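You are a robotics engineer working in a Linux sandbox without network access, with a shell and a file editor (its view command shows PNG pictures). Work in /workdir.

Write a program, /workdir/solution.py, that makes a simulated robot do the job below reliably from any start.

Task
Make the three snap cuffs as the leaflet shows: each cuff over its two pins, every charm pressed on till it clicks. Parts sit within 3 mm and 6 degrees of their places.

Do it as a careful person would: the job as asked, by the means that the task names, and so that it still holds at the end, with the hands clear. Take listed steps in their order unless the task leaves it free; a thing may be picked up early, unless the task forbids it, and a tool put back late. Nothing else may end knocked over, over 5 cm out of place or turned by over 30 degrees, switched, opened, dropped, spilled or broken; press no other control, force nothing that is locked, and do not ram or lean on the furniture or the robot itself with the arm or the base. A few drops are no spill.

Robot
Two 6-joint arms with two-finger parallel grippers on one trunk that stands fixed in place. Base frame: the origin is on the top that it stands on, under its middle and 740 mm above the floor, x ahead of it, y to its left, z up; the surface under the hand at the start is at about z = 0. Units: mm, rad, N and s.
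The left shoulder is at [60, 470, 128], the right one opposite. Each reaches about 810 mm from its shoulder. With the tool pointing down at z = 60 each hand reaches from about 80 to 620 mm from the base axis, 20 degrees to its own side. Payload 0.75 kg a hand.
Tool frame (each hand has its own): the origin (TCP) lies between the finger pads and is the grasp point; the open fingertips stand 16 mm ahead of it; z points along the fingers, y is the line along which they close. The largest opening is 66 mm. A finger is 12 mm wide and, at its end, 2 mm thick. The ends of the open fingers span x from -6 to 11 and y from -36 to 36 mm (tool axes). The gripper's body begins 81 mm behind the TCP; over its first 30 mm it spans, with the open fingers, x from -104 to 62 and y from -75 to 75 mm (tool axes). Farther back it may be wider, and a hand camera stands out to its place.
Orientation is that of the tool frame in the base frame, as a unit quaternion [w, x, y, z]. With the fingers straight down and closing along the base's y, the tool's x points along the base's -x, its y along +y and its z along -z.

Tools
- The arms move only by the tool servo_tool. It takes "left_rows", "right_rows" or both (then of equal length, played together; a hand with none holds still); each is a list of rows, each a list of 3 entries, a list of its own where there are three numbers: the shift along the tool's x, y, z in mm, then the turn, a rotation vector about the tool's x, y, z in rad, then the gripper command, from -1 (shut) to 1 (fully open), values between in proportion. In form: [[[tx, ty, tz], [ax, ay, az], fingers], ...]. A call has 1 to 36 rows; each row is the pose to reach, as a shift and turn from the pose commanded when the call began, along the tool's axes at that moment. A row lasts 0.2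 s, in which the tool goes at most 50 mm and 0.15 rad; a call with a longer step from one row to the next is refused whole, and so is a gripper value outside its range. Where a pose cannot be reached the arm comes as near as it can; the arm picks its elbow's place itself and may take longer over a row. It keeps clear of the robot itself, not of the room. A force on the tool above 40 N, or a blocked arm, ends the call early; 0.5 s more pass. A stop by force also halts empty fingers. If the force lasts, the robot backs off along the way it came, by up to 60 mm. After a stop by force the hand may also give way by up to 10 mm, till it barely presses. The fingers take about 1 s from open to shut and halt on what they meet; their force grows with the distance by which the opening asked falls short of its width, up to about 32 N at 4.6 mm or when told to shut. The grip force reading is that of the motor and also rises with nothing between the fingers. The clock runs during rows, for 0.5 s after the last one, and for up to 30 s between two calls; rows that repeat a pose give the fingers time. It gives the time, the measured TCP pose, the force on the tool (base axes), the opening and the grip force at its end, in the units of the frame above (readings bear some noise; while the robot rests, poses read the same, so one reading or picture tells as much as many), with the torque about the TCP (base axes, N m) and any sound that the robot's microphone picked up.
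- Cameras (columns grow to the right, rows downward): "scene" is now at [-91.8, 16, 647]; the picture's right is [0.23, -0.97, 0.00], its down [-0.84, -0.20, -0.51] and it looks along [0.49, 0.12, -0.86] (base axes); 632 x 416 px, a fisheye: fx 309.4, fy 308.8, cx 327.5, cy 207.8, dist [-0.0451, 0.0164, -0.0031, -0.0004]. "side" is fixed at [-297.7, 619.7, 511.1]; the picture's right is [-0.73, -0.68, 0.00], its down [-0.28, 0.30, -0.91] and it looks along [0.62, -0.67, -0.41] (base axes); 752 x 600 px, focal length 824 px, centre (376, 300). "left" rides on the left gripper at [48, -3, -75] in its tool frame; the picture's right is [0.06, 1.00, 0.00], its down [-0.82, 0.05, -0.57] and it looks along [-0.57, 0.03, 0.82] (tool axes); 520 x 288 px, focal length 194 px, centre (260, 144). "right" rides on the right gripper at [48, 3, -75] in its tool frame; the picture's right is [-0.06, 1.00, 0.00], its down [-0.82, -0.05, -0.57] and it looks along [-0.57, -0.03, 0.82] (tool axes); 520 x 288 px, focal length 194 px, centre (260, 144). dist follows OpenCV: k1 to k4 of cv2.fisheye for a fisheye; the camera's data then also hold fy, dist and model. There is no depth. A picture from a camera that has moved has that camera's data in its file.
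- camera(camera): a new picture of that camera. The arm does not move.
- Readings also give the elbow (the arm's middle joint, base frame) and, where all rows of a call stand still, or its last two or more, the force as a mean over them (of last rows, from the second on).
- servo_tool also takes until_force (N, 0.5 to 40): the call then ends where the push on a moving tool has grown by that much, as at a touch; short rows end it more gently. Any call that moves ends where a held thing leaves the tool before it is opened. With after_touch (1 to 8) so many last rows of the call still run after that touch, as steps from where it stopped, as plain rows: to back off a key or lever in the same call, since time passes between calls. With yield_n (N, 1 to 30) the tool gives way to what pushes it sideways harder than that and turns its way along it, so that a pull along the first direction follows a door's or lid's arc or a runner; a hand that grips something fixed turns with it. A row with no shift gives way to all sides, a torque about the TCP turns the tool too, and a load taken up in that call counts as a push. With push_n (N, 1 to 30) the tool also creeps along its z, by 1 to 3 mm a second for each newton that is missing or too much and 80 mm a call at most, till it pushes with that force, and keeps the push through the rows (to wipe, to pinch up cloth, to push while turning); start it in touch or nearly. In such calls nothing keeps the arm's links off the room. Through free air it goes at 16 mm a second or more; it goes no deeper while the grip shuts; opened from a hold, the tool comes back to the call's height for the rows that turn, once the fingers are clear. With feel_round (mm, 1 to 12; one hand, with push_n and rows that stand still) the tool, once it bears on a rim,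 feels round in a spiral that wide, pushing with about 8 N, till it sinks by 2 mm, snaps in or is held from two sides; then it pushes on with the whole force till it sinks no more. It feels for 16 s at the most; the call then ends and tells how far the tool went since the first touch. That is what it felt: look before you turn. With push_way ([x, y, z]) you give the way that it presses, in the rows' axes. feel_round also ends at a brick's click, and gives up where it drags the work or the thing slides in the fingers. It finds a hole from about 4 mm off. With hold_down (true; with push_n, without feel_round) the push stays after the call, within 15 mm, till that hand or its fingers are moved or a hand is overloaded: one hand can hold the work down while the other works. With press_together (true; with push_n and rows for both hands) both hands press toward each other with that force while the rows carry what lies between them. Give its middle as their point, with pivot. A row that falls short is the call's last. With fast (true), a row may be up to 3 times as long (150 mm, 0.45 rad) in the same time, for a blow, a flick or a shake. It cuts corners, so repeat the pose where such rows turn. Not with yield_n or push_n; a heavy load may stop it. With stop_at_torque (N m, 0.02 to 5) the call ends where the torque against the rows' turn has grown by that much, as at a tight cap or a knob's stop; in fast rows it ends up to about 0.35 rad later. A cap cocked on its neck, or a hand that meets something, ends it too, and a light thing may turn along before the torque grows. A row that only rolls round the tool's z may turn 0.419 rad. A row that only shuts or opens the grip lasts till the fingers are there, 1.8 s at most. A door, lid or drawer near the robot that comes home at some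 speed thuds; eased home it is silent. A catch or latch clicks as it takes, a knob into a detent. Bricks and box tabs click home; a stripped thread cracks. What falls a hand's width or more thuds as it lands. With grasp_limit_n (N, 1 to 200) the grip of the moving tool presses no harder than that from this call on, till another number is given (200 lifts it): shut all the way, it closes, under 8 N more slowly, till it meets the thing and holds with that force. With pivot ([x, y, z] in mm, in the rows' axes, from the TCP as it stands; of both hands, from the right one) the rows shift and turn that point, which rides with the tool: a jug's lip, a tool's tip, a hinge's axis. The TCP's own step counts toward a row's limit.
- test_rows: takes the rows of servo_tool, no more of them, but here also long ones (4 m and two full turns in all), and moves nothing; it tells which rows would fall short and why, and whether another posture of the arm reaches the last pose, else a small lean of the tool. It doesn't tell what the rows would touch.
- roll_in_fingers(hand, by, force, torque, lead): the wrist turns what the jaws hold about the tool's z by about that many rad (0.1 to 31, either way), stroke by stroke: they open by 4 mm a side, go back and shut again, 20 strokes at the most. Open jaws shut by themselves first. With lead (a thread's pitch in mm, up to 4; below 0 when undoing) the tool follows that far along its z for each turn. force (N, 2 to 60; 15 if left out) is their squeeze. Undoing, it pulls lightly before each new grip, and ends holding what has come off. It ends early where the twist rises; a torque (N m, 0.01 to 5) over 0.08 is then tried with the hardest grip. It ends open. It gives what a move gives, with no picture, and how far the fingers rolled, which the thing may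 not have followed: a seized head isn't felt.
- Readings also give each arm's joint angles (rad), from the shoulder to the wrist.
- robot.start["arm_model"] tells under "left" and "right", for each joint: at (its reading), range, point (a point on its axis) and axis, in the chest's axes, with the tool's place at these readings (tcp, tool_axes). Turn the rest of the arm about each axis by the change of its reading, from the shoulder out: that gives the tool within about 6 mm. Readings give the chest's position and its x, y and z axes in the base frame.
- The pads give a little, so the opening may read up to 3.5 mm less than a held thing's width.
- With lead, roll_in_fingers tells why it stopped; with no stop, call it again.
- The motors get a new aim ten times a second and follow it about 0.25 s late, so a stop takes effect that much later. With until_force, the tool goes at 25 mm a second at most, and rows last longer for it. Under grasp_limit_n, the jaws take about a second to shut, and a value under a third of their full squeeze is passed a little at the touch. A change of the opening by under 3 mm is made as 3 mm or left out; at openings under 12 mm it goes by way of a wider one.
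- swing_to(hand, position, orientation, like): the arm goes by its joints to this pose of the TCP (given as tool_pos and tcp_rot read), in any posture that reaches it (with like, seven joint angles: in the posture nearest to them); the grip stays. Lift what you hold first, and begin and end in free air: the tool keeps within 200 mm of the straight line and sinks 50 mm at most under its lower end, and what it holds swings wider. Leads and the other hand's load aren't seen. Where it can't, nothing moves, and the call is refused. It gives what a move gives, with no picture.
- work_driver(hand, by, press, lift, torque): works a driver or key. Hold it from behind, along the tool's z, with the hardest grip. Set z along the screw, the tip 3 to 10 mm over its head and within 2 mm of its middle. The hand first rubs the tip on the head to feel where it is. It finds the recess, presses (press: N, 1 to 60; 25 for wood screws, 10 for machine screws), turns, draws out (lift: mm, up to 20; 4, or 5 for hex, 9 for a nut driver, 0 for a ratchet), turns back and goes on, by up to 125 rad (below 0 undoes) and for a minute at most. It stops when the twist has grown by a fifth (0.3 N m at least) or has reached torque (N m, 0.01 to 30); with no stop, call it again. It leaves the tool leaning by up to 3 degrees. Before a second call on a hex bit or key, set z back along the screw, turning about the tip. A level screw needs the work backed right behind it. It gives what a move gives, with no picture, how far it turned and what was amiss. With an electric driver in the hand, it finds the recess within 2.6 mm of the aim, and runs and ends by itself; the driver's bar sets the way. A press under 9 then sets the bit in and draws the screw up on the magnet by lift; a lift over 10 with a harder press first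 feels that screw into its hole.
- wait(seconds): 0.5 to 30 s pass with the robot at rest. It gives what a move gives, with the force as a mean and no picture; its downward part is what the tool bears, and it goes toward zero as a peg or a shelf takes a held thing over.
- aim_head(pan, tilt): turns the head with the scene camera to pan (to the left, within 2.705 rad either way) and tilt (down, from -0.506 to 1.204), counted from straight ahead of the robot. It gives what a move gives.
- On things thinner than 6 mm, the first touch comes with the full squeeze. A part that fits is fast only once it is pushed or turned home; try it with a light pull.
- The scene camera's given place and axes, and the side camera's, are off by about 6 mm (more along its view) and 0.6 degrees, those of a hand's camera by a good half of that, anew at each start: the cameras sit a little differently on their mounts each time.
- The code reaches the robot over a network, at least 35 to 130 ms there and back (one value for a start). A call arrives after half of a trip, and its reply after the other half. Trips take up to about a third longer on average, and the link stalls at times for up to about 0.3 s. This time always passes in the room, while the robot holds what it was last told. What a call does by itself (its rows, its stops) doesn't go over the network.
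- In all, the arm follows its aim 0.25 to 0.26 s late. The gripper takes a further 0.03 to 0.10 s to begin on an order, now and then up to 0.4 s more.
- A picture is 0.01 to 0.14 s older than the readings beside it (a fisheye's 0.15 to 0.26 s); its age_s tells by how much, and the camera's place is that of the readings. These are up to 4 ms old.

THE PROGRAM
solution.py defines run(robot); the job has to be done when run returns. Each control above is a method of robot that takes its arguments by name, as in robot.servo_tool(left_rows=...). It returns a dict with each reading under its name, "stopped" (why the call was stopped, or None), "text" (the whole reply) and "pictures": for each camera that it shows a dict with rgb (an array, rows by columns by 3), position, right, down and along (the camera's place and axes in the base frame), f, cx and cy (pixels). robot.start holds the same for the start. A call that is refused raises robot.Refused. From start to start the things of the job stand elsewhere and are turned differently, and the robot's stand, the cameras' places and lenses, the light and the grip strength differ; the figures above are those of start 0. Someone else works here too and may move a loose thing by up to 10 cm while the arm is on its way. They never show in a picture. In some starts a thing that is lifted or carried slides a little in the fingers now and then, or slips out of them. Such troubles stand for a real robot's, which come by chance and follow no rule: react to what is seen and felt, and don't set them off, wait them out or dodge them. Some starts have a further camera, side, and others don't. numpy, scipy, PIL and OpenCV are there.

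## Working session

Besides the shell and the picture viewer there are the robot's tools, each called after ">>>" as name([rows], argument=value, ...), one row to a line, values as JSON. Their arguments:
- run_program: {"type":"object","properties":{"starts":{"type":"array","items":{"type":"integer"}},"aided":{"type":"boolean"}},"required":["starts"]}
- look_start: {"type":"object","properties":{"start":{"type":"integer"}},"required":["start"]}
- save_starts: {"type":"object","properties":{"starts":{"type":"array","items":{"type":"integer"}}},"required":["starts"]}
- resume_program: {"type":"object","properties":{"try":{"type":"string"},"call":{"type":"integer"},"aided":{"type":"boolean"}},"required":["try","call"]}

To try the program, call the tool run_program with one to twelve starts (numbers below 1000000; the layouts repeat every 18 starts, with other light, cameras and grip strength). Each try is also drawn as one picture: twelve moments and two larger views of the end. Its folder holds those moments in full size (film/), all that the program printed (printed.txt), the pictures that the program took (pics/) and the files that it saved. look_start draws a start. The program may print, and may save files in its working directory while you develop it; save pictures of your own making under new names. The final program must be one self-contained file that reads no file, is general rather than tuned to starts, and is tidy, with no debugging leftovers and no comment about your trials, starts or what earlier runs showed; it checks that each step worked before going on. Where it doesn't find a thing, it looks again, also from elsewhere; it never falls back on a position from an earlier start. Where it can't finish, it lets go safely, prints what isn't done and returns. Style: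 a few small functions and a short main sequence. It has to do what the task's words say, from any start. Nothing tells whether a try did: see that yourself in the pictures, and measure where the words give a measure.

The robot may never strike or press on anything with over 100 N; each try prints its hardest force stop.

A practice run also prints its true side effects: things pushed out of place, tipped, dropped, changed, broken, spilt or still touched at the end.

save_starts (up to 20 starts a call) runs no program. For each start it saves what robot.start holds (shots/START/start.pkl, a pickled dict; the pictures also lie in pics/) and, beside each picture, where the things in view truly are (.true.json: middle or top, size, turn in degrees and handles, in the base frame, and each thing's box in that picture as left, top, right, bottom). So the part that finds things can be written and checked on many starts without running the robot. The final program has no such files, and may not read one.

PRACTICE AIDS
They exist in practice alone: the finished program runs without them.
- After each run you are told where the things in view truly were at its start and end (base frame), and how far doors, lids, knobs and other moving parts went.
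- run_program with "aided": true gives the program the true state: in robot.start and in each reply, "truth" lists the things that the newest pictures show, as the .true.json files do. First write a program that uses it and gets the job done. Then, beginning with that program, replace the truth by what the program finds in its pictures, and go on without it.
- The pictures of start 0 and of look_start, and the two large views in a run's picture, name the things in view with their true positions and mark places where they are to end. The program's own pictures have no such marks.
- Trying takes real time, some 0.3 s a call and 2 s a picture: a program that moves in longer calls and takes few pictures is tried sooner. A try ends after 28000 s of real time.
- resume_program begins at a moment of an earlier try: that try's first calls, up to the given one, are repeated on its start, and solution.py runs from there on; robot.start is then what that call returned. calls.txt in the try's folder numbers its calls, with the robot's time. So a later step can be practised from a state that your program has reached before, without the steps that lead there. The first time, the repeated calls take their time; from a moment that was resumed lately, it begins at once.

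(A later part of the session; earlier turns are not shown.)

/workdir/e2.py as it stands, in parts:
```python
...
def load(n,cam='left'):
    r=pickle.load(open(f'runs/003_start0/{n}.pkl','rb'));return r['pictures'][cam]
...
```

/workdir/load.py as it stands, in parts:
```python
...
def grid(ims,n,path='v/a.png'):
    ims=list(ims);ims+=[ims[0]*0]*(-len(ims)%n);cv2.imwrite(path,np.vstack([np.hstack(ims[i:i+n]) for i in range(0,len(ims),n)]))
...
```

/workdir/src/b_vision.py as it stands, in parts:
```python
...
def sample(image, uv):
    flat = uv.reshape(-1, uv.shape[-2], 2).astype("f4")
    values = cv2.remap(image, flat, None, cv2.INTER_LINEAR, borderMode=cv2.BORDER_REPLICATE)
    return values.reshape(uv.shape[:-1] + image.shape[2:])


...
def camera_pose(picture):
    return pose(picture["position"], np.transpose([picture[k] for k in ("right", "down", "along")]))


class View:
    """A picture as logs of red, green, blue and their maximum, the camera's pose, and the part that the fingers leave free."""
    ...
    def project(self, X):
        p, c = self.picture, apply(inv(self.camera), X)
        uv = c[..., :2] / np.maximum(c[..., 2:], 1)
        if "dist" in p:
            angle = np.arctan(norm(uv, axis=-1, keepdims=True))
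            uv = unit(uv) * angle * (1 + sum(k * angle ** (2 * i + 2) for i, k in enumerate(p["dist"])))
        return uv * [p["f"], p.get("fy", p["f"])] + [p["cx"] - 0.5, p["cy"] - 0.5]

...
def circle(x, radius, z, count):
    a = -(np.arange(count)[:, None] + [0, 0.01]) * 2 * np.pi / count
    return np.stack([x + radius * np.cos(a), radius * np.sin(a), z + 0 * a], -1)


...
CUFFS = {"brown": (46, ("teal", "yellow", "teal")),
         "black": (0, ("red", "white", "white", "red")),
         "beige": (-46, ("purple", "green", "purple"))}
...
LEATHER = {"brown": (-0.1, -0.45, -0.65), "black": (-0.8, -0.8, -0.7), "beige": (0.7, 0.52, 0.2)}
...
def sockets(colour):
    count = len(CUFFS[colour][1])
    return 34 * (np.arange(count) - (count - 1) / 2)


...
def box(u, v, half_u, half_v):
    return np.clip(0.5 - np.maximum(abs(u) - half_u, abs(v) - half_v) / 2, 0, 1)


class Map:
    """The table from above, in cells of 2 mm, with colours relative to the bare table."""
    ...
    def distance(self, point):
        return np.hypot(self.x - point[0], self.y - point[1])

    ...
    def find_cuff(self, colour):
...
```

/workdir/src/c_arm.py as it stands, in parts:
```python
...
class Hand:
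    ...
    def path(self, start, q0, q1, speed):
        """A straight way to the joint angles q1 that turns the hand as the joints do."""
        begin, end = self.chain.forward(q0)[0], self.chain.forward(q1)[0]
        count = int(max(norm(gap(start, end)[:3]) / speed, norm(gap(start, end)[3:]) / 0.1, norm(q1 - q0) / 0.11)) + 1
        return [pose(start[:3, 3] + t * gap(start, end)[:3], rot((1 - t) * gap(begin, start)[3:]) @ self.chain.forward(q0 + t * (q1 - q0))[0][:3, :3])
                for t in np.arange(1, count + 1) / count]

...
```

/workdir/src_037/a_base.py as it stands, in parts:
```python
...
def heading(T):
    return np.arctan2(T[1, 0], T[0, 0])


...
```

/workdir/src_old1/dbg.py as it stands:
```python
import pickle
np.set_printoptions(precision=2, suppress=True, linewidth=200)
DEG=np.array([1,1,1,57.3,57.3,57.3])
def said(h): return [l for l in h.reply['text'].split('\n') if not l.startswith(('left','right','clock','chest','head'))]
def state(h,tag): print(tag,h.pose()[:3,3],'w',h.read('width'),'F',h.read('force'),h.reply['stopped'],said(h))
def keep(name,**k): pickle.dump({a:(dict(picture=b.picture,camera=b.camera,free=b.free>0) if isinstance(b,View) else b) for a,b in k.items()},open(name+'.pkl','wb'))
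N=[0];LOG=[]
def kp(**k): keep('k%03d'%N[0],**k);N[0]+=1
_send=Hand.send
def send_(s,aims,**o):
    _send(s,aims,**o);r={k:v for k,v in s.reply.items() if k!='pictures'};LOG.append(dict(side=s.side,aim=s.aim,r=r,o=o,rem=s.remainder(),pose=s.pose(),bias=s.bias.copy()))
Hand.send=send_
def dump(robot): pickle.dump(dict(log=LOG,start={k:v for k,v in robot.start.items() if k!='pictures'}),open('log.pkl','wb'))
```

View /workdir/v/a.png

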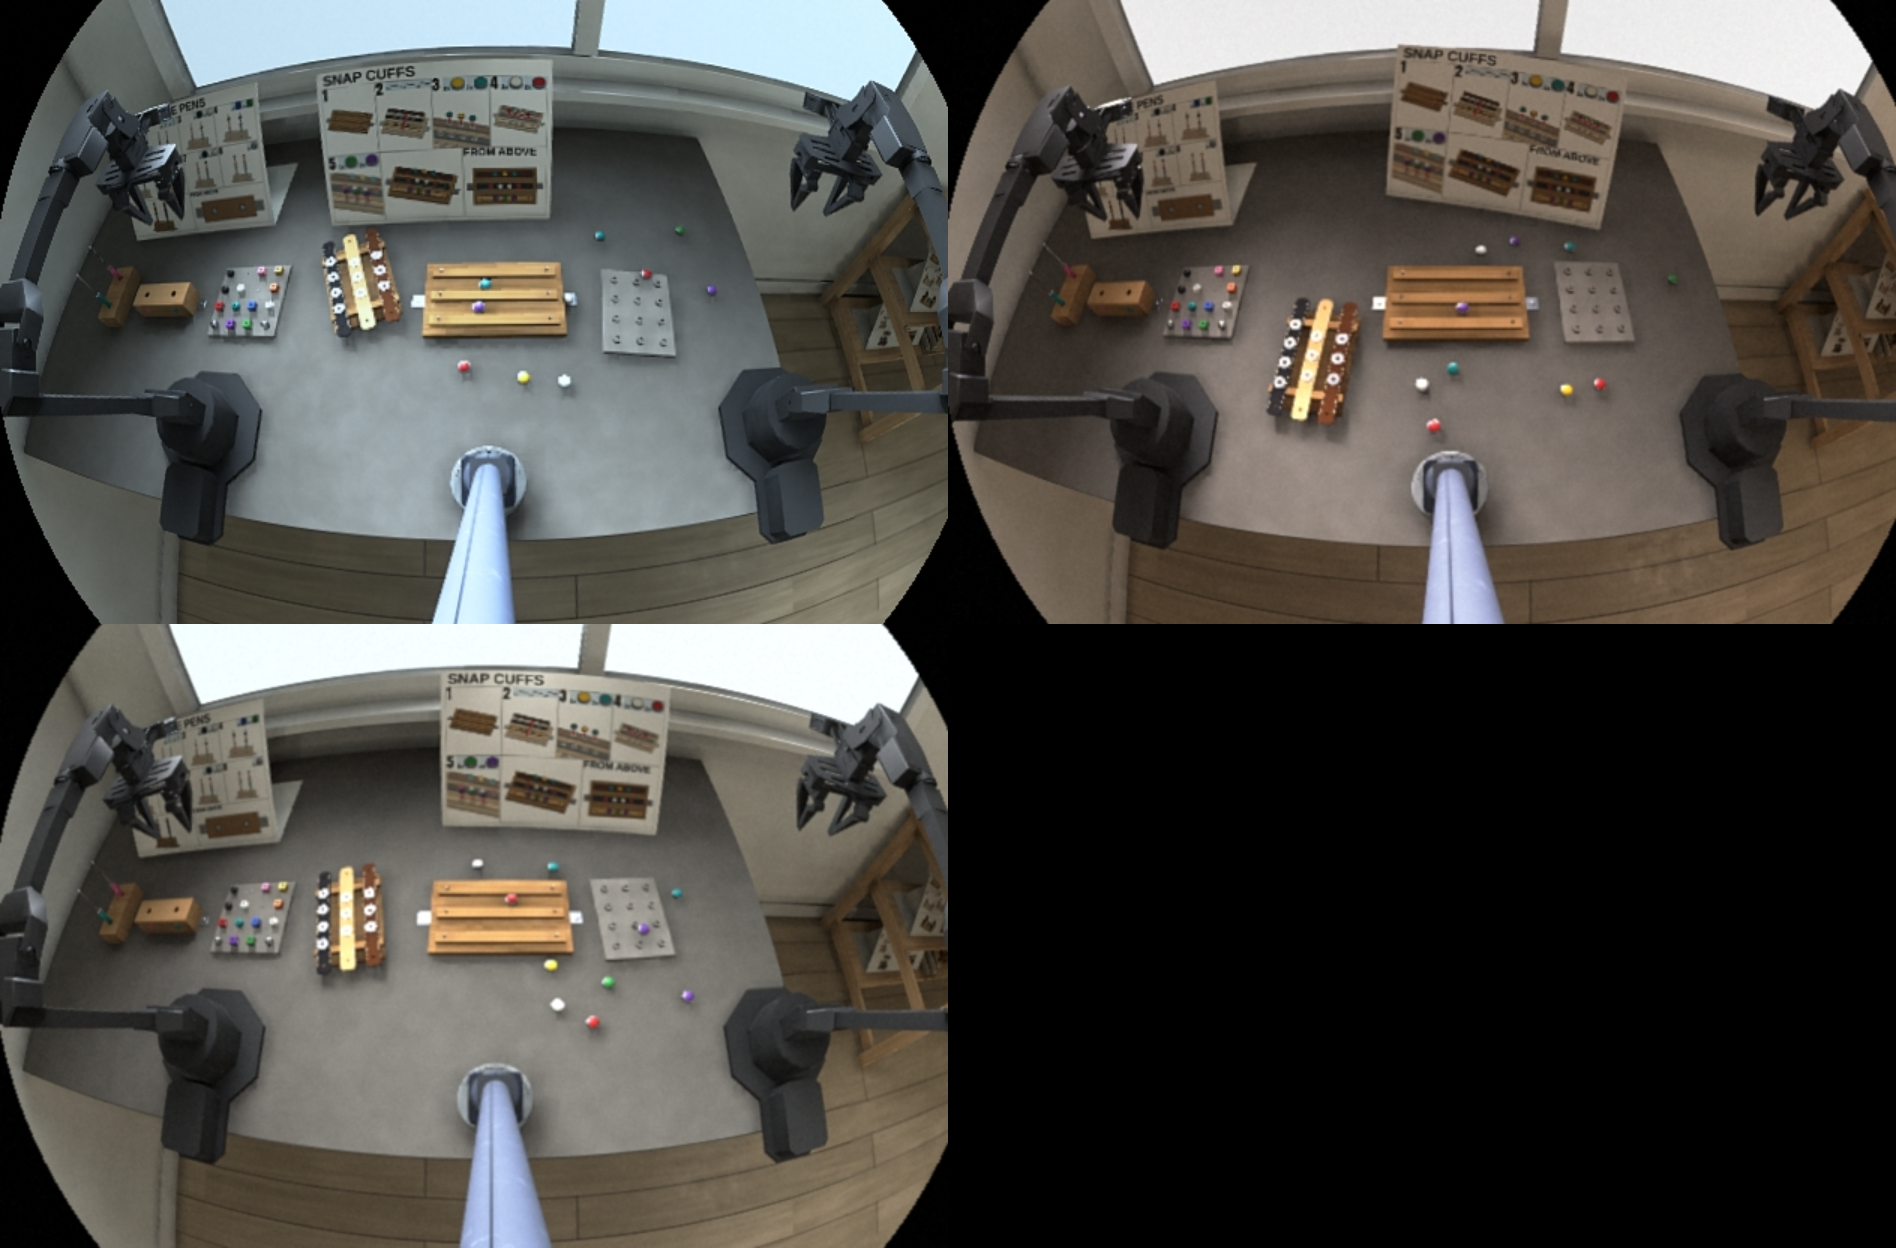

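```bash
cd /workdir; cat src/dbg.py | head -60; cat > sc.py <<'E'
from load import *
import json
def scene(path):
    p=json.load(open(path[:-4]+'.json'))
    p={k:(np.array(v) if isinstance(v,list) else v) for k,v in p.items()}
    p['rgb']=np.array(Image.open(path).convert('RGB'))
    return View(p,camera_pose(p))
def scenes(run):
    return sorted(glob.glob(f'/workdir/runs/{run}/pics/*_scene.png'),key=lambda f:int(f.split('/')[-1].split('_')[0]))[1:]
E
cat > t.py <<'E'
from sc import *
for s in (216,217,227):
    for f in scenes(f'041_start{s}'):
        v=scene(f);m=Map(v,21)
        print(s,f[-14:],[(c,m.find_cuff(c)[0][:2,3],round(np.degrees(heading(m.find_cuff(c)[0]))),round(float(m.find_cuff(c)[1]),2)) for c in CUFFS])
E
python3 t.py
```

```text
import pickle,traceback,time
np.set_printoptions(precision=1, suppress=True, linewidth=250)
DEG=np.array([1,1,1,57.3,57.3,57.3])
class D: calls=0;clock=0;depth=0;lines=[];looks=[];sends=[];truth={};table=None;tests=0;pic=0;short=[]
def log(*a):
    D.lines.append('%4d %5.0f '%(D.calls,D.clock)+'  '*D.depth+' '.join(fmt(x) for x in a))
def fmt(x):
    if isinstance(x,np.ndarray):
        if x.shape==(4,4): return 'T(%.1f %.1f %.1f y%.1f t%.0f)'%(*x[:3,3],np.degrees(heading(x)),np.degrees(np.arccos(min(1,abs(x[2,2])))))
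        return str(x) if x.size<9 else 'arr'
    if isinstance(x,float): return '%.2f'%x
    if isinstance(x,Charm): return 'Charm(%s %s n%d)'%(x.colour,fmt(x.frame),len(x.views))
    if isinstance(x,Hand): return x.side[0].upper()
    if isinstance(x,View): return 'v%d'%x.n
    if isinstance(x,Table) or callable(x): return ''
    if isinstance(x,(list,tuple)): return '['+' '.join(fmt(y) for y in x[:6])+']'
    return str(x)
class Proxy:
    def __init__(s,r): s.r=r;s.start=r.start;s.Refused=r.Refused
    def __getattr__(s,n):
        def f(**k):
            D.calls+=1;r=getattr(s.r,n)(**k);D.clock=r.get('clock',D.clock)
            if n=='test_rows':
                D.tests+=1
                if 'every row is in' not in r['text']: log('test',r['text'][:110].replace('\n',' '))
                return r
            for l in r.get('text','').split('\n'):
                if l.startswith('heard') or 'out of reach' in l: log('>>',l[:120])
            if r.get('stopped'): log('>> STOP',r['stopped'][:150])
            if r.get('truth'): D.truth=r['truth']
            if n=='camera': D.pic=D.calls
            return r
        return f
def traced(f,name,pre=True,post=None):
    def g(*a,**k):
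        if pre: log(name,*a)
        D.depth+=1
        try: r=f(*a,**k)
        except Exception as e: D.depth-=1;log(name,'!!',repr(e));raise
        D.depth-=1
        if post: log(name,'->',*post(r,*a))
        elif r is not None: log(name,*(() if pre else a),'->',r)
        return r
    return g
_init=View.__init__
def init_(s,*a): _init(s,*a);s.n=D.pic
View.__init__=init_
_look=Hand.look
def look_(s):
    v=_look(s);D.looks.append(dict(n=v.n,side=s.side,camera=v.camera,pose=s.pose(),free=np.packbits(v.free>0),truth=D.truth,pic={k:x for k,x in v.picture.items() if k!='rgb'},width=float(s.read('width'))));return v
Hand.look=look_
_send=Hand.send
def send_(s,aims):
    r=_send(s,aims);D.sends.append(dict(n=D.calls,side=s.side,aim=s.aim,r={k:v for k,v in s.reply.items() if k not in('pictures','text','truth')},pose=s.pose(),width=s.width));return r
Hand.send=send_
def near(p):
    t=[x for x in D.truth if 'snap charm' in x['name']]
    if not t: return ''
216 /008_scene.png [('brown', array([348., 186.]), 20, 0.72), ('black', array([320., 264.]), 20, 0.65), ('beige', array([350., 154.]), 88, 0.48)]
216 /175_scene.png [('brown', array([348., 186.]), 20, 0.72), ('black', array([320., 264.]), 20, 0.65), ('beige', array([350., 154.]), 88, 0.47)]
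216 /225_scene.png [('brown', array([348., 186.]), 20, 0.71), ('black', array([320., 266.]), 20, 0.65), ('beige', array([350., 154.]), 88, 0.44)]
216 /315_scene.png [('brown', array([348., 184.]), 20, 0.7), ('black', array([320., 262.]), 20, 0.64), ('beige', array([350., 152.]), 88, 0.49)]
216 /373_scene.png [('brown', array([348., 186.]), 20, 0.71), ('black', array([320., 264.]), 20, 0.65), ('beige', array([350., 152.]), 88, 0.48)]
217 /008_scene.png [('brown', array([184., 148.]), -5, 0.6), ('black', array([192., 232.]), -7, 0.49), ('beige', array([274., 124.]), -75, 0.43)]
217 /123_scene.png [('brown', array([184., 148.]), -5, 0.6), ('black', array([192., 232.]), -7, 0.49), ('beige', array([274., 124.]), -75, 0.43)]
217 /139_scene.png [('brown', array([188., 148.]), -5, 0.62), ('black', array([196., 230.]), -7, 0.5), ('beige', array([302., 128.]), -58, 0.43)]
217 /155_scene.png [('brown', array([180., 152.]), -7, 0.59), ('black', array([190., 234.]), -7, 0.5), ('beige', array([272., 126.]), -75, 0.41)]
217 /171_scene.png [('brown', array([184., 150.]), -5, 0.6), ('black', array([192., 230.]), -5, 0.49), ('beige', array([296., 128.]), -60, 0.43)]
227 /008_scene.png [('brown', array([314., 198.]), 10, 0.64), ('black', array([300., 280.]), 10, 0.66), ('beige', array([364., 142.]), 88, 0.47)]
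227 /136_scene.png [('brown', array([314., 198.]), 10, 0.64), ('black', array([300., 280.]), 10, 0.66), ('beige', array([364., 142.]), 88, 0.47)]
227 /172_scene.png [('brown', array([316., 200.]), 12, 0.66), ('black', array([302., 284.]), 10, 0.64), ('beige', array([366., 144.]), 88, 0.48)]
227 /211_scene.png [('brown', array([314., 196.]), 10, 0.66), ('black', array([298., 278.]), 10, 0.66), ('beige', array([362., 140.]), 88, 0.48)]
227 /232_scene.png [('brown', array([314., 198.]), 10, 0.64), ('black', array([300., 280.]), 10, 0.66), ('beige', array([364., 142.]), 88, 0.48)]
```

```bash
cd /workdir; ls shots | tr '\n' ' '; ls shots/0 shots/0/pics; python3 -c "
import json
d=json.load(open('shots/0/pics/000_scene.true.json'))
for t in (d if isinstance(d,list) else d.get('things',d)): 
    if 'cuff' in str(t): print(t)
"; nproc
```

```text
0 1 10 11 12 13 14 15 16 17 2 3 4 5 6 7 8 9 shots/0:
pics
start.pkl

shots/0/pics:
000_left.json
000_left.png
000_left.true.json
000_right.json
000_right.png
000_right.true.json
000_scene.json
000_scene.png
000_scene.true.json
000_side.json
000_side.png
000_side.true.json
{'name': 'brown leather cuff', 'centre': [356.0, 185.0, 20.0], 'size': [204.0, 24.0, 7.0], 'yaw': 19.0, 'tilt': 0, 'foot_top_z': [16.0, 23.0], 'box': [293, 143, 307, 208]}
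{'name': 'black leather cuff', 'centre': [328.0, 265.0, 20.0], 'size': [204.0, 24.0, 7.0], 'yaw': 19.0, 'tilt': 0, 'foot_top_z': [16.0, 23.0], 'box': [262, 146, 274, 211]}
{'name': 'beige leather cuff', 'centre': [342.0, 225.0, 20.0], 'size': [204.0, 24.0, 7.0], 'yaw': 19.0, 'tilt': 0, 'foot_top_z': [16.0, 23.0], 'box': [278, 144, 291, 209]}
{'name': 'cuff leaflet', 'centre': [576.0, 95.0, 133.0], 'size': [420.0, 193.0, 265.0], 'yaw': -89.0, 'tilt': 0, 'foot_top_z': [0.0, 265.0], 'box': [272, 33, 449, 163]}
{'name': 'cuff rest', 'centre': [342.0, 225.0, 8.0], 'size': [120.0, 170.0, 16.0], 'yaw': -71.0, 'tilt': 0, 'foot_top_z': [0.0, 16.0], 'box': [261, 151, 310, 208]}
2
```

```bash
cd /workdir; cat > mkcuffs.py <<'E'
from sc import *
import os
def truth(s):
    d=json.load(open(f'shots/{s%18}/pics/000_scene.true.json'))
    d=d if isinstance(d,list) else d.get('things',d)
    return {t['name'].split()[0]:(np.array(t['centre'][:2]),t['yaw']) for t in d if 'leather cuff' in t['name']}
if __name__=='__main__':
    out=[];seen=set()
    for r in sorted(os.listdir('runs')):
        n,s=r.split('_start');s=int(s)
        if int(n)<10 or s in seen: continue
        fs=scenes(r)
        if not fs or int(fs[0].split('/')[-1].split('_')[0])>20: continue
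        seen.add(s);t=truth(s)
        v=scene(fs[0]);m=Map(v,21);row=[]
        for c in CUFFS:
            T,sc=m.find_cuff(c);e=norm(T[:2,3]-t[c][0]) if c in t else -1
            row.append('%s %.2f e%3.0f%s'%(c,sc,e,' !!!' if e>25 else ''))
        print(r,*row,flush=True);out.append((s,fs[0],t))
    pickle.dump(out,open('cuffset.pkl','wb'))
E
time python3 mkcuffs.py
```

```text
013_start4 brown 0.58 e  9 black 0.57 e 11 beige 0.76 e  7
022_start0 brown 0.67 e  7 black 0.70 e  7 beige 0.76 e  9
022_start14 brown 0.67 e 16 black 0.72 e 17 beige 0.72 e 16
023_start16 brown 0.65 e  7 black 0.68 e  9 beige 0.74 e  7
023_start7 brown 0.67 e  9 black 0.67 e 11 beige 0.74 e  9
023_start9 brown 0.63 e 17 black 0.67 e 18 beige 0.72 e 16
027_start19 brown 0.65 e  3 black 0.61 e  2 beige 0.68 e  2
027_start20 brown 0.67 e  3 black 0.70 e  2 beige 0.73 e  5
027_start21 brown 0.53 e  5 black 0.47 e  4 beige 0.59 e  5
027_start23 brown 0.70 e  7 black 0.61 e  7 beige 0.61 e  7
027_start24 brown 0.69 e  3 black 0.71 e  2 beige 0.68 e  3
027_start26 brown 0.71 e  7 black 0.73 e  8 beige 0.74 e  6
027_start28 brown 0.61 e  7 black 0.61 e  8 beige 0.68 e  6
027_start29 brown 0.60 e  6 black 0.67 e  8 beige 0.68 e  7
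027_start30 brown 0.69 e  7 black 0.65 e  4 beige 0.73 e  5
027_start31 brown 0.66 e  8 black 0.68 e  6 beige 0.72 e  6
027_start33 brown 0.69 e  2 black 0.67 e  2 beige 0.74 e  1
027_start35 brown 0.65 e  6 black 0.65 e  8 beige 0.71 e  7
030_start36 brown 0.69 e 11 black 0.70 e 11 beige 0.74 e 11
030_start40 brown 0.56 e 13 black 0.55 e 11 beige 0.72 e 13
030_start41 brown 0.73 e  9 black 0.75 e  8 beige 0.73 e  7
030_start43 brown 0.67 e  6 black 0.65 e  9 beige 0.70 e  8
030_start45 brown 0.69 e  6 black 0.70 e  8 beige 0.72 e  6
030_start47 brown 0.67 e 10 black 0.71 e  9 beige 0.71 e 10
030_start49 brown 0.61 e 12 black 0.69 e 11 beige 0.72 e 12
030_start50 brown 0.68 e  2 black 0.75 e  5 beige 0.58 e  3
030_start52 brown 0.68 e 14 black 0.68 e 16 beige 0.73 e 15
030_start58 brown 0.61 e 11 black 0.65 e  9 beige 0.71 e  8
030_start61 brown 0.66 e  9 black 0.66 e 10 beige 0.72 e 10
034_start72 brown 0.61 e 11 black 0.62 e  9 beige 0.69 e  9
034_start73 brown 0.70 e 20 black 0.69 e 20 beige 0.72 e 20
034_start74 brown 0.53 e  5 black 0.58 e  7 beige 0.66 e  5
034_start75 brown 0.59 e  3 black 0.59 e  3 beige 0.72 e  1
034_start76 brown 0.64 e 10 black 0.65 e 12 beige 0.71 e 10
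034_start77 brown 0.73 e  3 black 0.71 e  3 beige 0.70 e  4
034_start78 brown 0.65 e  6 black 0.66 e  6 beige 0.69 e  5
034_start79 brown 0.64 e  7 black 0.68 e  9 beige 0.69 e  7
034_start80 brown 0.64 e  9 black 0.65 e 11 beige 0.68 e 10
034_start81 brown 0.62 e  9 black 0.58 e 10 beige 0.67 e  8
034_start82 brown 0.67 e 14 black 0.69 e 14 beige 0.73 e 15
034_start83 brown 0.63 e  6 black 0.63 e  8 beige 0.63 e  8
035_start84 brown 0.70 e  8 black 0.70 e  9 beige 0.74 e  7
035_start85 brown 0.57 e  5 black 0.43 e  7 beige 0.45 e  4
035_start86 brown 0.65 e  9 black 0.55 e  9 beige 0.62 e  9
035_start87 brown 0.65 e  4 black 0.61 e  4 beige 0.72 e  3
035_start88 brown 0.68 e  4 black 0.67 e  4 beige 0.71 e  4
035_start89 brown 0.68 e 10 black 0.67 e 10 beige 0.74 e 10
035_start94 brown 0.62 e 17 black 0.63 e 17 beige 0.71 e 17
035_start95 brown 0.72 e  3 black 0.71 e  6 beige 0.67 e  5
035_start98 brown 0.64 e 16 black 0.67 e 17 beige 0.59 e 15
035_start99 brown 0.65 e  5 black 0.68 e  6 beige 0.69 e  6
036_start100 brown 0.64 e 14 black 0.65 e 13 beige 0.69 e 11
036_start101 brown 0.63 e  8 black 0.64 e  9 beige 0.69 e 10
036_start102 brown 0.64 e 11 black 0.59 e 13 beige 0.68 e 12
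036_start103 brown 0.65 e  9 black 0.70 e 10 beige 0.44 e  7
036_start104 brown 0.65 e 13 black 0.61 e 12 beige 0.67 e 13
036_start105 brown 0.66 e  4 black 0.64 e  3 beige 0.74 e  3
036_start106 brown 0.69 e  4 black 0.71 e  5 beige 0.74 e  3
036_start107 brown 0.66 e  6 black 0.67 e  7 beige 0.68 e  7
036_start108 brown 0.70 e 18 black 0.70 e 19 beige 0.72 e 18
036_start109 brown 0.67 e 10 black 0.62 e 12 beige 0.64 e 12
036_start110 brown 0.49 e  8 black 0.52 e  5 beige 0.62 e  3
037_start200 brown 0.55 e  8 black 0.58 e 11 beige 0.65 e 10
037_start201 brown 0.55 e 19 black 0.60 e 17 beige 0.72 e 15
037_start202 brown 0.64 e 14 black 0.70 e 16 beige 0.75 e 16
037_start203 brown 0.73 e 15 black 0.71 e 12 beige 0.70 e 15
037_start204 brown 0.64 e 13 black 0.64 e 13 beige 0.69 e 12
037_start205 brown 0.63 e  1 black 0.66 e  2 beige 0.71 e  2
037_start206 brown 0.66 e  4 black 0.73 e  3 beige 0.72 e  4
037_start207 brown 0.68 e 18 black 0.69 e 17 beige 0.75 e 18
037_start208 brown 0.63 e 11 black 0.67 e 11 beige 0.72 e  9
037_start209 brown 0.68 e  5 black 0.73 e  4 beige 0.75 e  4
037_start210 brown 0.62 e  9 black 0.71 e 10 beige 0.69 e  9
037_start211 brown 0.69 e  5 black 0.73 e  5 beige 0.72 e  4
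040_start212 brown 0.68 e 10 black 0.69 e 11 beige 0.72 e 11
040_start213 brown 0.67 e  7 black 0.70 e  6 beige 0.77 e  7
040_start214 brown 0.65 e  1 black 0.66 e  2 beige 0.71 e  1
040_start215 brown 0.65 e  8 black 0.69 e  8 beige 0.67 e  8
041_start216 brown 0.72 e  8 black 0.65 e  8 beige 0.48 e 71 !!!
041_start217 brown 0.60 e 24 black 0.49 e 25 beige 0.43 e116 !!!
041_start218 brown 0.54 e 10 black 0.53 e 10 beige 0.58 e 11
041_start219 brown 0.63 e  7 black 0.63 e  7 beige 0.61 e  8
041_start220 brown 0.64 e 10 black 0.64 e  9 beige 0.72 e 10
041_start221 brown 0.70 e  9 black 0.68 e  8 beige 0.71 e 10
041_start222 brown 0.53 e  8 black 0.57 e 10 beige 0.63 e  9
041_start223 brown 0.64 e 12 black 0.66 e 13 beige 0.73 e 13
041_start224 brown 0.67 e  2 black 0.71 e  4 beige 0.57 e  2
041_start225 brown 0.63 e 11 black 0.65 e 14 beige 0.71 e 14
041_start226 brown 0.61 e  5 black 0.61 e  4 beige 0.69 e  5
041_start227 brown 0.64 e 10 black 0.66 e 10 beige 0.47 e123 !!!
real	5m52.980s
user	5m52.056s
sys	0m0.397s
```

```bash
cd /workdir; cat > t.py <<'E'
from sc import *
D=pickle.load(open('cuffset.pkl','rb'))
ims=[]
for s,f,t in D:
    if s in (216,217,227,85,103,21,50,224,218,110,0,213):
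        v=scene(f);c,yaw=t['beige']
        g=np.mgrid[-130:130:.8,-90:90:.8];a=np.radians(yaw)
        X=np.stack([c[0]-(g[0]*np.cos(a)-g[1]*np.sin(a)),c[1]-(g[0]*np.sin(a)+g[1]*np.cos(a)),21+0*g[0]],-1)
        im=sample(v.picture['rgb'],v.project(X))[...,::-1].copy();cv2.putText(im,str(s),(3,14),0,.5,(0,255,255),1);ims.append(im)
        m=Map(v,21);print(s,np.exp(np.median(sample(v.image,v.project(np.stack([m.x,m.y,21+0*m.x],-1)))[70:260],(0,1)))-25)
grid(ims,6)
E
python3 t.py
```

```text
0 [ 95.2   99.05 102.46 106.  ]
21 [84.81 78.   68.4  85.  ]
50 [98.1  94.19 88.56 98.27]
85 [79.92 76.18 71.06 82.01]
103 [105.02 108.87 106.26 110.36]
110 [111.94 107.28 103.09 112.4 ]
213 [87.84 85.   77.65 87.94]
216 [108.81 114.   110.85 117.62]
217 [92.65 81.16 70.76 92.79]
218 [77.57 72.43 61.99 77.75]
224 [107.55 100.08  91.22 107.63]
227 [120.06 115.1  106.28 120.3 ]
```

View /workdir/v/a.png

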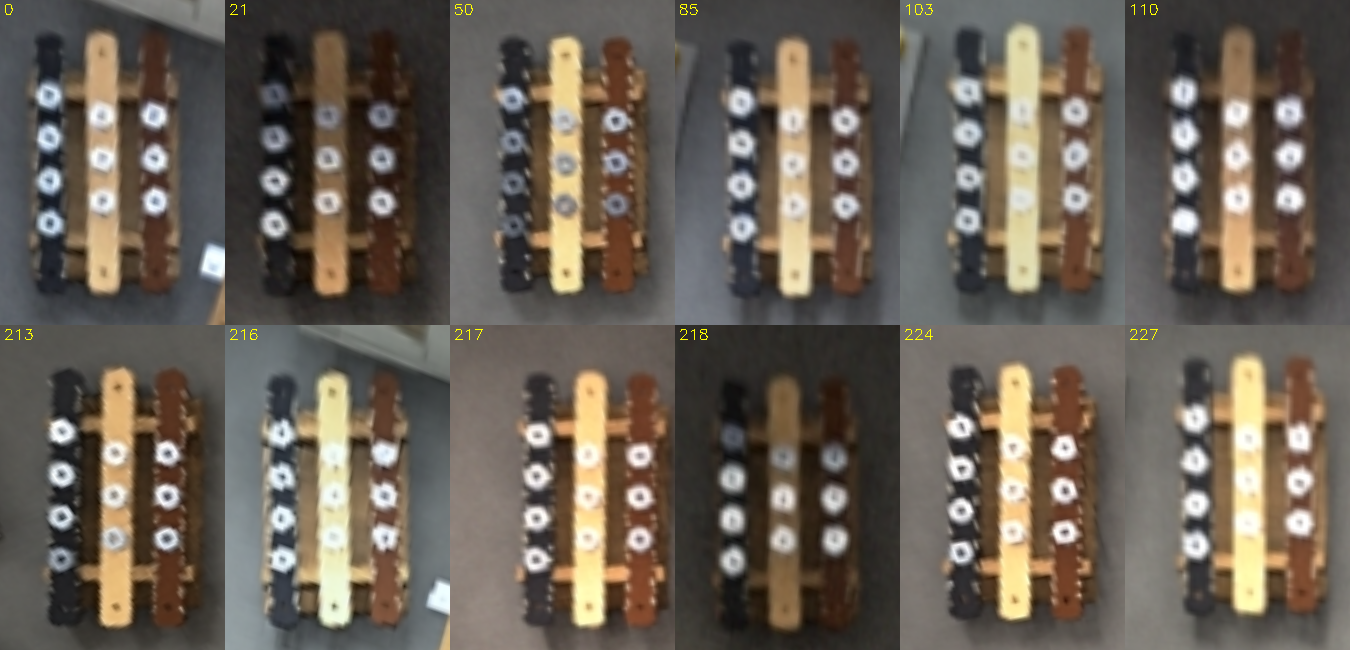

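```bash
cd /workdir; cat > t2.py <<'E'
from sc import *
import sys
cv2.setNumThreads(1)
D=pickle.load(open('cuffset.pkl','rb'))
HARD=(216,217,227,85,103,21,50,224,218,110,0,98,74,40,222,86)
def scoremap(m,cues,turns,size=116):
    x, y = np.mgrid[-size:size + 1:2, -size:size + 1:2];out=[]
    for a in np.radians(turns):
        score=1
        for likeness, template in cues:
            kernel = template(x * np.cos(a) + y * np.sin(a), y * np.cos(a) - x * np.sin(a)).astype("f4")
            kernel /= kernel[kernel > 0].sum()
            score = score * cv2.filter2D(likeness.astype("f4"), -1, kernel, borderType=cv2.BORDER_CONSTANT).clip(0)
        out.append(score)
    return np.array(out)**(1/len(cues))
def cues0(self,colour):
    def near_socket(u, v):
        return np.hypot(abs(u[..., None] - sockets(colour)).min(-1), v)
    miss = self.image - LEATHER[colour]
    light = miss.mean(-1)
    leather = np.exp(-(light / 0.6) ** 2 - (norm(miss - light[..., None], axis=-1) / 0.25) ** 2)
    metal = np.clip(1.3 - (self.image[..., 0] - self.image[..., 2]) / 0.3, 0, 1) * np.clip(1.5 + self.image[..., 2] / 0.3, 0, 1)
    return [(leather, lambda u, v: 1.4 * box(u, v, 100, 9) * (near_socket(u, v) > 12) - 0.4 * box(u, v, 112, 20) * (near_socket(u, v) > 12)),
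                           (metal, lambda u, v: 1.15 * (near_socket(u, v) < 8) - 0.15 * box(u, v, 100, 8))]
def cues1(self,colour):
    def near_socket(u, v):
        return np.hypot(abs(u[..., None] - sockets(colour)).min(-1), v)
    def strap(u,v): return (1.4 * box(u, v, 100, 9) - 0.4 * box(u, v, 112, 20)) * (near_socket(u, v) > 12)
    white=self.image.max((0,1))
    leather=np.max([np.exp(-(light/0.8)**2-(norm(self.image-np.minimum(np.add(LEATHER[colour],light),white),axis=-1)/0.25)**2) for light in np.arange(-0.6,0.7,0.1)],0)
    metal = np.clip(1.3 - (self.image[..., 0] - self.image[..., 2]) / 0.3, 0, 1) * np.clip(1.5 + self.image[..., 2] / 0.3, 0, 1)
    return [(leather, lambda u, v: strap(u,v)*(u>0)),(leather, lambda u, v: strap(u,v)*(u<0)),
                           (metal, lambda u, v: 1.15 * (near_socket(u, v) < 8) - 0.15 * box(u, v, 100, 8))]
def cues2(self,colour):
    def near_socket(u, v):
        return np.hypot(abs(u[..., None] - sockets(colour)).min(-1), v)
    def strap(u,v): return (1.4 * box(u, v, 100, 9) - 0.4 * box(u, v, 112, 20)) * (near_socket(u, v) > 12)
    white=self.image.max((0,1))
    leather=np.max([np.exp(-(light/0.8)**2-(norm(self.image-np.minimum(np.add(LEATHER[colour],light),white),axis=-1)/0.25)**2) for light in np.arange(-0.6,0.7,0.1)],0)
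    metal = np.clip(1.3 - (self.image[..., 0] - self.image[..., 2]) / 0.3, 0, 1) * np.clip(1.5 + self.image[..., 2] / 0.3, 0, 1)
    return [(leather, lambda u, v: strap(u,v)*(u>0)),(leather, lambda u, v: strap(u,v)*(u<0)),
                           (metal, lambda u, v: 1.0*(near_socket(u, v) < 8))]
def ev(cues,which,colours=CUFFS):
    turns=np.arange(-90,90,2.5)
    for s,f,t in D:
        if s not in which: continue
        m=Map(scene(f),21);row=[]
        for c in colours:
            S=scoremap(m,cues(m,c),turns)
            ok=(m.distance(t[c][0])<30)[None]&(abs((turns-t[c][1]+90)%180-90)<8)[:,None,None]
            k=np.unravel_index((S*ok).argmax(),S.shape);p=(m.x[k[1:]],m.y[k[1:]])
            near=(m.distance(p)<22)[None]&(abs((turns-turns[k[0]]+90)%180-90)<12)[:,None,None]
            j=np.unravel_index((S*~near).argmax(),S.shape)
            row.append('%s %.2f/%.2f(d%3.0f a%3.0f)'%(c,S[k],S[j],m.distance(p)[j[1:]],turns[j[0]]-turns[k[0]]))
        print('%3d'%s,*row,flush=True)
if __name__=='__main__': ev(globals()[sys.argv[1]],HARD)
E
(python3 t2.py cues0 > /tmp/c0 &) ; time python3 t2.py cues1 > /tmp/c1; cat /tmp/c0; echo; cat /tmp/c1
```

```text
  0 brown 0.67/0.43(d137 a-75) black 0.70/0.42(d 32 a  0) beige 0.76/0.48(d 77 a 68)
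 21 brown 0.53/0.45(d112 a 90) black 0.47/0.37(d159 a-55) beige 0.59/0.35(d395 a-18)
 40 brown 0.56/0.41(d  9 a 12) black 0.55/0.38(d211 a 18) beige 0.72/0.43(d 80 a 72)
 50 brown 0.68/0.45(d 66 a-42) black 0.75/0.45(d160 a -5) beige 0.58/0.46(d 83 a-78)
 74 brown 0.53/0.39(d155 a 18) black 0.58/0.37(d796 a-105) beige 0.66/0.40(d152 a 52)
 85 brown 0.57/0.43(d109 a-98) black 0.43/0.36(d231 a-12) beige 0.45/0.43(d134 a-92)
 86 brown 0.65/0.41(d 58 a-50) black 0.55/0.38(d153 a-32) beige 0.62/0.41(d 85 a-78)
 98 brown 0.64/0.44(d 62 a-70) black 0.67/0.42(d163 a-15) beige 0.59/0.41(d144 a-70)
103 brown 0.65/0.46(d119 a-95) black 0.70/0.44(d 33 a  0) beige 0.44/0.44(d132 a-98)
110 brown 0.49/0.39(d167 a 18) black 0.52/0.38(d314 a-18) beige 0.62/0.42(d173 a 40)
216 brown 0.72/0.41(d 48 a 38) black 0.65/0.43(d 32 a  0) beige 0.42/0.48(d 80 a 75)
217 brown 0.60/0.39(d 47 a-42) black 0.49/0.44(d165 a  8) beige 0.41/0.43(d110 a-62)
218 brown 0.54/0.37(d159 a 15) black 0.53/0.35(d276 a-15) beige 0.58/0.38(d164 a 40)
222 brown 0.53/0.38(d138 a 55) black 0.57/0.38(d161 a 22) beige 0.63/0.38(d 79 a 70)
224 brown 0.67/0.44(d 64 a-72) black 0.71/0.42(d 32 a  0) beige 0.57/0.42(d140 a-75)
227 brown 0.64/0.43(d 73 a 68) black 0.66/0.42(d 33 a  2) beige 0.46/0.47(d116 a 80)

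  0 brown 0.59/0.36(d 12 a-12) black 0.59/0.39(d215 a-20) beige 0.67/0.41(d 75 a 68)
 21 brown 0.47/0.38(d112 a 90) black 0.39/0.44(d352 a-78) beige 0.56/0.30(d 30 a -2)
 40 brown 0.47/0.37(d100 a-72) black 0.48/0.40(d283 a-72) beige 0.66/0.38(d 93 a100)
 50 brown 0.58/0.40(d 75 a 98) black 0.73/0.44(d277 a-80) beige 0.60/0.42(d 92 a 88)
 74 brown 0.44/0.34(d138 a 58) black 0.48/0.37(d382 a-105) beige 0.58/0.36(d120 a 58)
 85 brown 0.50/0.39(d109 a-100) black 0.43/0.33(d328 a-102) beige 0.40/0.34(d128 a 75)
 86 brown 0.56/0.35(d 75 a 98) black 0.52/0.34(d153 a-32) beige 0.56/0.37(d 93 a 88)
 98 brown 0.56/0.40(d 64 a-70) black 0.64/0.43(d295 a-82) beige 0.58/0.36(d108 a-75)
103 brown 0.55/0.41(d116 a-98) black 0.65/0.41(d 35 a -2) beige 0.52/0.32(d 33 a  0)
110 brown 0.40/0.35(d 60 a -8) black 0.42/0.37(d380 a-98) beige 0.59/0.37(d 27 a  0)
216 brown 0.65/0.36(d 47 a 35) black 0.66/0.45(d290 a-110) beige 0.48/0.42(d 73 a-110)
217 brown 0.55/0.33(d 13 a-12) black 0.54/0.40(d256 a-82) beige 0.44/0.38(d127 a-50)
218 brown 0.47/0.32(d159 a 15) black 0.41/0.39(d362 a-100) beige 0.56/0.32(d164 a 40)
222 brown 0.45/0.33(d 18 a-12) black 0.44/0.37(d360 a 80) beige 0.58/0.33(d 78 a 70)
224 brown 0.59/0.41(d 64 a-72) black 0.69/0.40(d 32 a  0) beige 0.64/0.37(d 32 a  0)
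227 brown 0.56/0.38(d113 a-98) black 0.63/0.39(d 33 a  2) beige 0.57/0.36(d 98 a-92)
real	1m21.675s
user	1m18.505s
sys	0m2.410s
```

```bash
cd /workdir; cat > t.py <<'E'
from t2 import *
turns=np.arange(-90,90,2.5)
out=[]
for s,f,t in D:
    m=Map(scene(f),21);c,yaw=t['beige']
    # joint refinement of the offset
    a=np.radians(yaw);best=None
    def at(im,P): return sample(im,np.stack([(P[...,1]+560)/2,(P[...,0]+60)/2],-1))
    def pts(col,u,v): return t[col][0]+np.outer(u,[np.cos(a),np.sin(a)])+np.outer(v,[-np.sin(a),np.cos(a)])
    sh=np.mgrid[-30:31:1.,-30:31:1.].reshape(2,-1).T[:,None]
    ring=circle(0,5,0,8)[:,0,:2]
    P=np.concatenate([(pts(c,sockets(c),0*sockets(c))[:,None]+ring).reshape(-1,2) for c in CUFFS])
    Q=np.concatenate([pts(c,np.r_[sockets(c)-17,sockets(c)+17],np.zeros(2*len(sockets(c)))) for c in CUFFS])
    U=np.r_[-95:96:10.];B=np.concatenate([pts('beige',U,0*U+v) for v in (-7,7)])
    sc=at(m.image,P+sh)[...,2].mean(1)-at(m.image,Q+sh)[...,2].mean(1)+.7*at(m.image,B+sh).mean((1,2))
    d=sh[sc.argmax(),0]
    tt={c:(t[c][0]+d,yaw) for c in CUFFS};row=[]
    for c in CUFFS:
        U=np.array([-97,-80,-72,72,80,97.]);row.append(np.median(at(m.image,pts(c,U,0*U)+d),0))
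    for c in CUFFS: row.append(np.median(at(m.image,(pts(c,sockets(c),0*sockets(c))[:,None]+ring).reshape(-1,2)+d),0))
    row.append(m.image.max((0,1)))
    out.append((s,f,tt,np.array(row),m.image.astype('f2')))
pickle.dump(out,open('cuffset2.pkl','wb'))
A=np.array([o[3] for o in out])
for i,n in enumerate(['brown','black','beige','rbrown','rblack','rbeige','white']):
    X=A[:,i];F=np.c_[X.mean(1),X[:,0]-X[:,1],X[:,1]-X[:,2]]
    print(n,'mean',X.mean(0),'light/RG/GB pct',*[np.percentile(F[:,k],[0,10,50,90,100]) for k in range(3)])
for o in out:
    if o[0] in HARD: print(o[0],*o[3][[0,1,2,5,6]])
E
python3 t.py
```

```text
brown mean [-0.08 -0.4  -0.6 ] light/RG/GB pct [-0.56 -0.45 -0.36 -0.28 -0.09] [0.23 0.29 0.32 0.36 0.39] [0.1  0.17 0.2  0.24 0.27]
black mean [-0.63 -0.6  -0.5 ] light/RG/GB pct [-0.76 -0.66 -0.58 -0.49 -0.29] [-0.08 -0.05 -0.03 -0.02  0.  ] [-0.15 -0.12 -0.1  -0.08 -0.05]
beige mean [0.69 0.53 0.28] light/RG/GB pct [0.21 0.38 0.5  0.62 0.79] [-0.01  0.09  0.17  0.19  0.21] [0.19 0.21 0.25 0.29 0.31]
rbrown mean [0.54 0.58 0.69] light/RG/GB pct [0.09 0.34 0.66 0.81 0.96] [-0.14 -0.09 -0.05 -0.    0.03] [-0.21 -0.17 -0.11 -0.03  0.01]
rblack mean [0.48 0.55 0.66] light/RG/GB pct [0.01 0.25 0.61 0.82 0.92] [-0.15 -0.11 -0.08 -0.03  0.02] [-0.23 -0.17 -0.12 -0.04  0.01]
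rbeige mean [0.6  0.62 0.67] light/RG/GB pct [0.19 0.38 0.68 0.86 0.97] [-0.08 -0.06 -0.02  0.02  0.07] [-0.15 -0.12 -0.05  0.01  0.04]
white mean [0.93 0.97 1.04] light/RG/GB pct [0.65 0.77 1.   1.14 1.2 ] [-0.13 -0.08 -0.04  0.01  0.04] [-0.23 -0.14 -0.07 -0.02  0.03]
0 [-0.18 -0.55 -0.76] [-0.74 -0.73 -0.65] [0.68 0.48 0.21] [0.75 0.72 0.71] [0.85 0.81 0.79]
21 [-0.32 -0.62 -0.75] [-0.83 -0.78 -0.66] [0.44 0.28 0.08] [0.64 0.68 0.76] [0.94 1.   1.08]
40 [-0.1  -0.42 -0.61] [-0.62 -0.58 -0.47] [0.7  0.52 0.26] [0.85 0.83 0.79] [0.89 0.9  0.88]
50 [ 0.04 -0.34 -0.62] [-0.65 -0.62 -0.52] [0.78 0.72 0.46] [0.47 0.47 0.51] [0.82 0.85 0.9 ]
74 [-0.18 -0.45 -0.58] [-0.6  -0.58 -0.52] [0.6  0.42 0.16] [0.89 0.91 0.93] [1.03 1.07 1.11]
85 [ 0.05 -0.24 -0.34] [-0.41 -0.35 -0.19] [0.86 0.78 0.58] [0.87 0.88 0.89] [0.95 0.97 1.07]
86 [-0.06 -0.37 -0.54] [-0.57 -0.51 -0.36] [0.76 0.6  0.4 ] [0.45 0.52 0.68] [1.04 1.12 1.17]
98 [ 0.01 -0.36 -0.59] [-0.59 -0.56 -0.45] [0.8  0.72 0.46] [0.77 0.76 0.73] [0.85 0.84 0.83]
103 [-0.03 -0.38 -0.61] [-0.64 -0.61 -0.51] [0.65 0.59 0.39] [0.64 0.61 0.59] [0.68 0.65 0.69]
110 [-0.31 -0.58 -0.68] [-0.75 -0.72 -0.62] [0.43 0.25 0.01] [0.68 0.69 0.72] [0.72 0.75 0.78]
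216 [-0.02 -0.38 -0.58] [-0.47 -0.44 -0.32] [0.66 0.63 0.44] [0.69 0.68 0.67] [0.73 0.7  0.72]
217 [ 0.19 -0.13 -0.34] [-0.35 -0.32 -0.19] [0.86 0.88 0.64] [0.86 0.93 0.96] [0.87 0.97 1.07]
218 [-0.35 -0.58 -0.7 ] [-0.78 -0.77 -0.67] [0.4  0.23 0.  ] [0.8  0.83 0.92] [0.98 1.01 1.12]
222 [-0.25 -0.51 -0.63] [-0.72 -0.67 -0.54] [0.54 0.38 0.16] [0.63 0.72 0.87] [1.05 1.11 1.25]
224 [ 0.05 -0.33 -0.56] [-0.58 -0.56 -0.46] [0.75 0.71 0.43] [0.73 0.76 0.78] [0.75 0.81 0.88]
227 [-0.   -0.34 -0.58] [-0.61 -0.6  -0.5 ] [0.65 0.65 0.37] [0.65 0.69 0.7 ] [0.66 0.69 0.76]
```

```bash
cd /workdir; cat > t3.py <<'E'
from t2 import *
D2=pickle.load(open('cuffset2.pkl','rb'))
L={"brown": (-0.08, -0.4, -0.6), "black": (-0.65, -0.62, -0.52), "beige": (0.69, 0.51, 0.27)}
def mk(hue=0.18,lightw=0.5,neg=0.4,mneg=0.15,split=True,dark=1.5):
  def cues(self,colour):
    def near_socket(u, v):
        return np.hypot(abs(u[..., None] - sockets(colour)).min(-1), v)
    def strap(u,v): return ((1+neg) * box(u, v, 100, 9) - neg * box(u, v, 112, 20)) * (near_socket(u, v) > 12)
    white=self.image.max((0,1))
    leather=np.max([np.exp(-(light/lightw)**2-(norm(self.image-np.minimum(np.add(L[colour],light),white),axis=-1)/hue)**2) for light in np.arange(-0.5,0.51,0.1)],0)
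    metal = np.clip(1.5 - (self.image[..., 0] - self.image[..., 2]) / 0.15, 0, 1) * np.clip(dark + self.image[..., 2] / 0.3, 0, 1)
    c=[(leather, lambda u, v: strap(u,v)*(u>0)),(leather, lambda u, v: strap(u,v)*(u<0))] if split else [(leather,strap)]
    return c+[(metal, lambda u, v: (1+mneg) * (near_socket(u, v) < 8) - mneg * box(u, v, 100, 8))]
  return cues
def ev(cues,which,colours=CUFFS,quiet=False):
    turns=np.arange(-90,90,2.5);R=[]
    m=Map(scene(D2[0][1]),21)
    for s,f,t,_,im in D2:
        if which and s not in which: continue
        m.image=im.astype('f4');row=[];R.append([])
        for c in colours:
            S=scoremap(m,cues(m,c),turns)
            ok=(m.distance(t[c][0])<10)[None]&(abs((turns-t[c][1]+90)%180-90)<6)[:,None,None]
            k=np.unravel_index((S*ok).argmax(),S.shape);p=(m.x[k[1:]],m.y[k[1:]])
            near=(m.distance(p)<22)[None]&(abs((turns-turns[k[0]]+90)%180-90)<15)[:,None,None]
            j=np.unravel_index((S*~near).argmax(),S.shape)
            row.append('%s %.2f/%.2f(d%3.0f a%3.0f)'%(c,S[k],S[j],m.distance(p)[j[1:]],turns[j[0]]-turns[k[0]]));R[-1].append((S[k],S[j]))
        if not quiet: print('%3d'%s,*row,flush=True)
    R=np.array(R);print('true min',R[...,0].min(0),'false max',R[...,1].max(0),'ratio min',(R[...,0]/R[...,1]).min(0),'mean',(R[...,0]/R[...,1]).mean(0),flush=True)
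if __name__=='__main__':
    for a in sys.argv[1:]: print(a);ev(eval('mk(%s)'%a),HARD,quiet=len(sys.argv)>2)
E
(python3 t3.py "" > /tmp/c0 &) ; time python3 t3.py "dark=0.6" > /tmp/c1; cat /tmp/c0; echo; cat /tmp/c1
```

```text
  0 brown 0.58/0.35(d 73 a 68) black 0.61/0.38(d 34 a  0) beige 0.74/0.43(d 34 a  0)
 21 brown 0.41/0.37(d113 a 92) black 0.39/0.43(d352 a-78) beige 0.55/0.31(d 30 a -2)
 40 brown 0.48/0.34(d 73 a-68) black 0.56/0.36(d284 a-72) beige 0.70/0.40(d 96 a100)
 50 brown 0.54/0.36(d 73 a 95) black 0.75/0.44(d 32 a  0) beige 0.65/0.41(d 92 a 88)
 74 brown 0.44/0.34(d136 a 58) black 0.55/0.33(d384 a-105) beige 0.67/0.37(d122 a 58)
 85 brown 0.50/0.33(d109 a-98) black 0.44/0.29(d330 a-102) beige 0.41/0.38(d123 a-100)
 86 brown 0.60/0.33(d 75 a 98) black 0.57/0.34(d153 a-32) beige 0.65/0.38(d 93 a 88)
 98 brown 0.55/0.38(d 64 a-70) black 0.70/0.39(d 32 a  0) beige 0.65/0.38(d108 a-75)
103 brown 0.57/0.35(d116 a-98) black 0.68/0.42(d 33 a  0) beige 0.66/0.38(d 33 a  0)
110 brown 0.33/0.32(d136 a 58) black 0.47/0.34(d 35 a  0) beige 0.58/0.39(d 29 a  0)
216 brown 0.66/0.32(d134 a-38) black 0.69/0.46(d 32 a  0) beige 0.54/0.40(d 75 a-110)
217 brown 0.52/0.28(d474 a 88) black 0.56/0.37(d254 a-82) beige 0.46/0.37(d124 a-52)
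218 brown 0.41/0.29(d361 a 70) black 0.43/0.35(d362 a-100) beige 0.56/0.32(d163 a 38)
222 brown 0.45/0.29(d108 a 62) black 0.49/0.35(d358 a 80) beige 0.66/0.32(d 30 a -2)
224 brown 0.58/0.37(d 64 a-70) black 0.73/0.43(d 32 a  0) beige 0.70/0.39(d 33 a  0)

dark=0.6
  0 brown 0.59/0.34(d277 a-110) black 0.62/0.40(d 34 a  0) beige 0.74/0.45(d 34 a  0)
 21 brown 0.41/0.32(d113 a 92) black 0.37/0.36(d280 a 12) beige 0.55/0.32(d 30 a -2)
 40 brown 0.48/0.33(d446 a 98) black 0.57/0.33(d237 a 18) beige 0.70/0.40(d 34 a  0)
 50 brown 0.54/0.32(d 68 a-42) black 0.74/0.42(d 32 a  0) beige 0.65/0.37(d106 a-75)
 74 brown 0.45/0.32(d370 a 72) black 0.57/0.34(d 35 a -2) beige 0.67/0.37(d 33 a  2)
 85 brown 0.50/0.33(d110 a-98) black 0.48/0.27(d 34 a  0) beige 0.41/0.37(d125 a-100)
 86 brown 0.61/0.29(d384 a-78) black 0.60/0.32(d157 a-30) beige 0.65/0.35(d 32 a  2)
 98 brown 0.55/0.32(d 64 a-70) black 0.72/0.41(d 32 a -2) beige 0.65/0.37(d 34 a  0)
103 brown 0.58/0.33(d 90 a-90) black 0.70/0.44(d 33 a  0) beige 0.66/0.40(d 33 a  0)
110 brown 0.33/0.30(d414 a 68) black 0.47/0.35(d 34 a -2) beige 0.58/0.39(d 29 a  0)
216 brown 0.66/0.32(d 32 a -2) black 0.72/0.47(d 32 a  0) beige 0.54/0.37(d 75 a-110)
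217 brown 0.52/0.27(d205 a-85) black 0.62/0.33(d 32 a  2) beige 0.46/0.36(d124 a-52)
218 brown 0.41/0.28(d276 a-108) black 0.42/0.30(d 35 a  2) beige 0.57/0.31(d 27 a  0)
222 brown 0.46/0.27(d351 a-92) black 0.50/0.28(d 35 a -5) beige 0.66/0.34(d 30 a -2)
224 brown 0.58/0.32(d 60 a-70) black 0.74/0.44(d 34 a  0) beige 0.70/0.40(d 33 a  0)
227 brown 0.57/0.34(d118 a-95) black 0.66/0.43(d 33 a  0) beige 0.70/0.42(d 31 a  0)
true min [0.33 0.37 0.41] false max [0.34 0.47 0.45] ratio min [1.09 1.04 1.11] mean [1.65 1.62 1.66]
real	1m27.390s
user	1m23.339s
sys	0m2.750s
```

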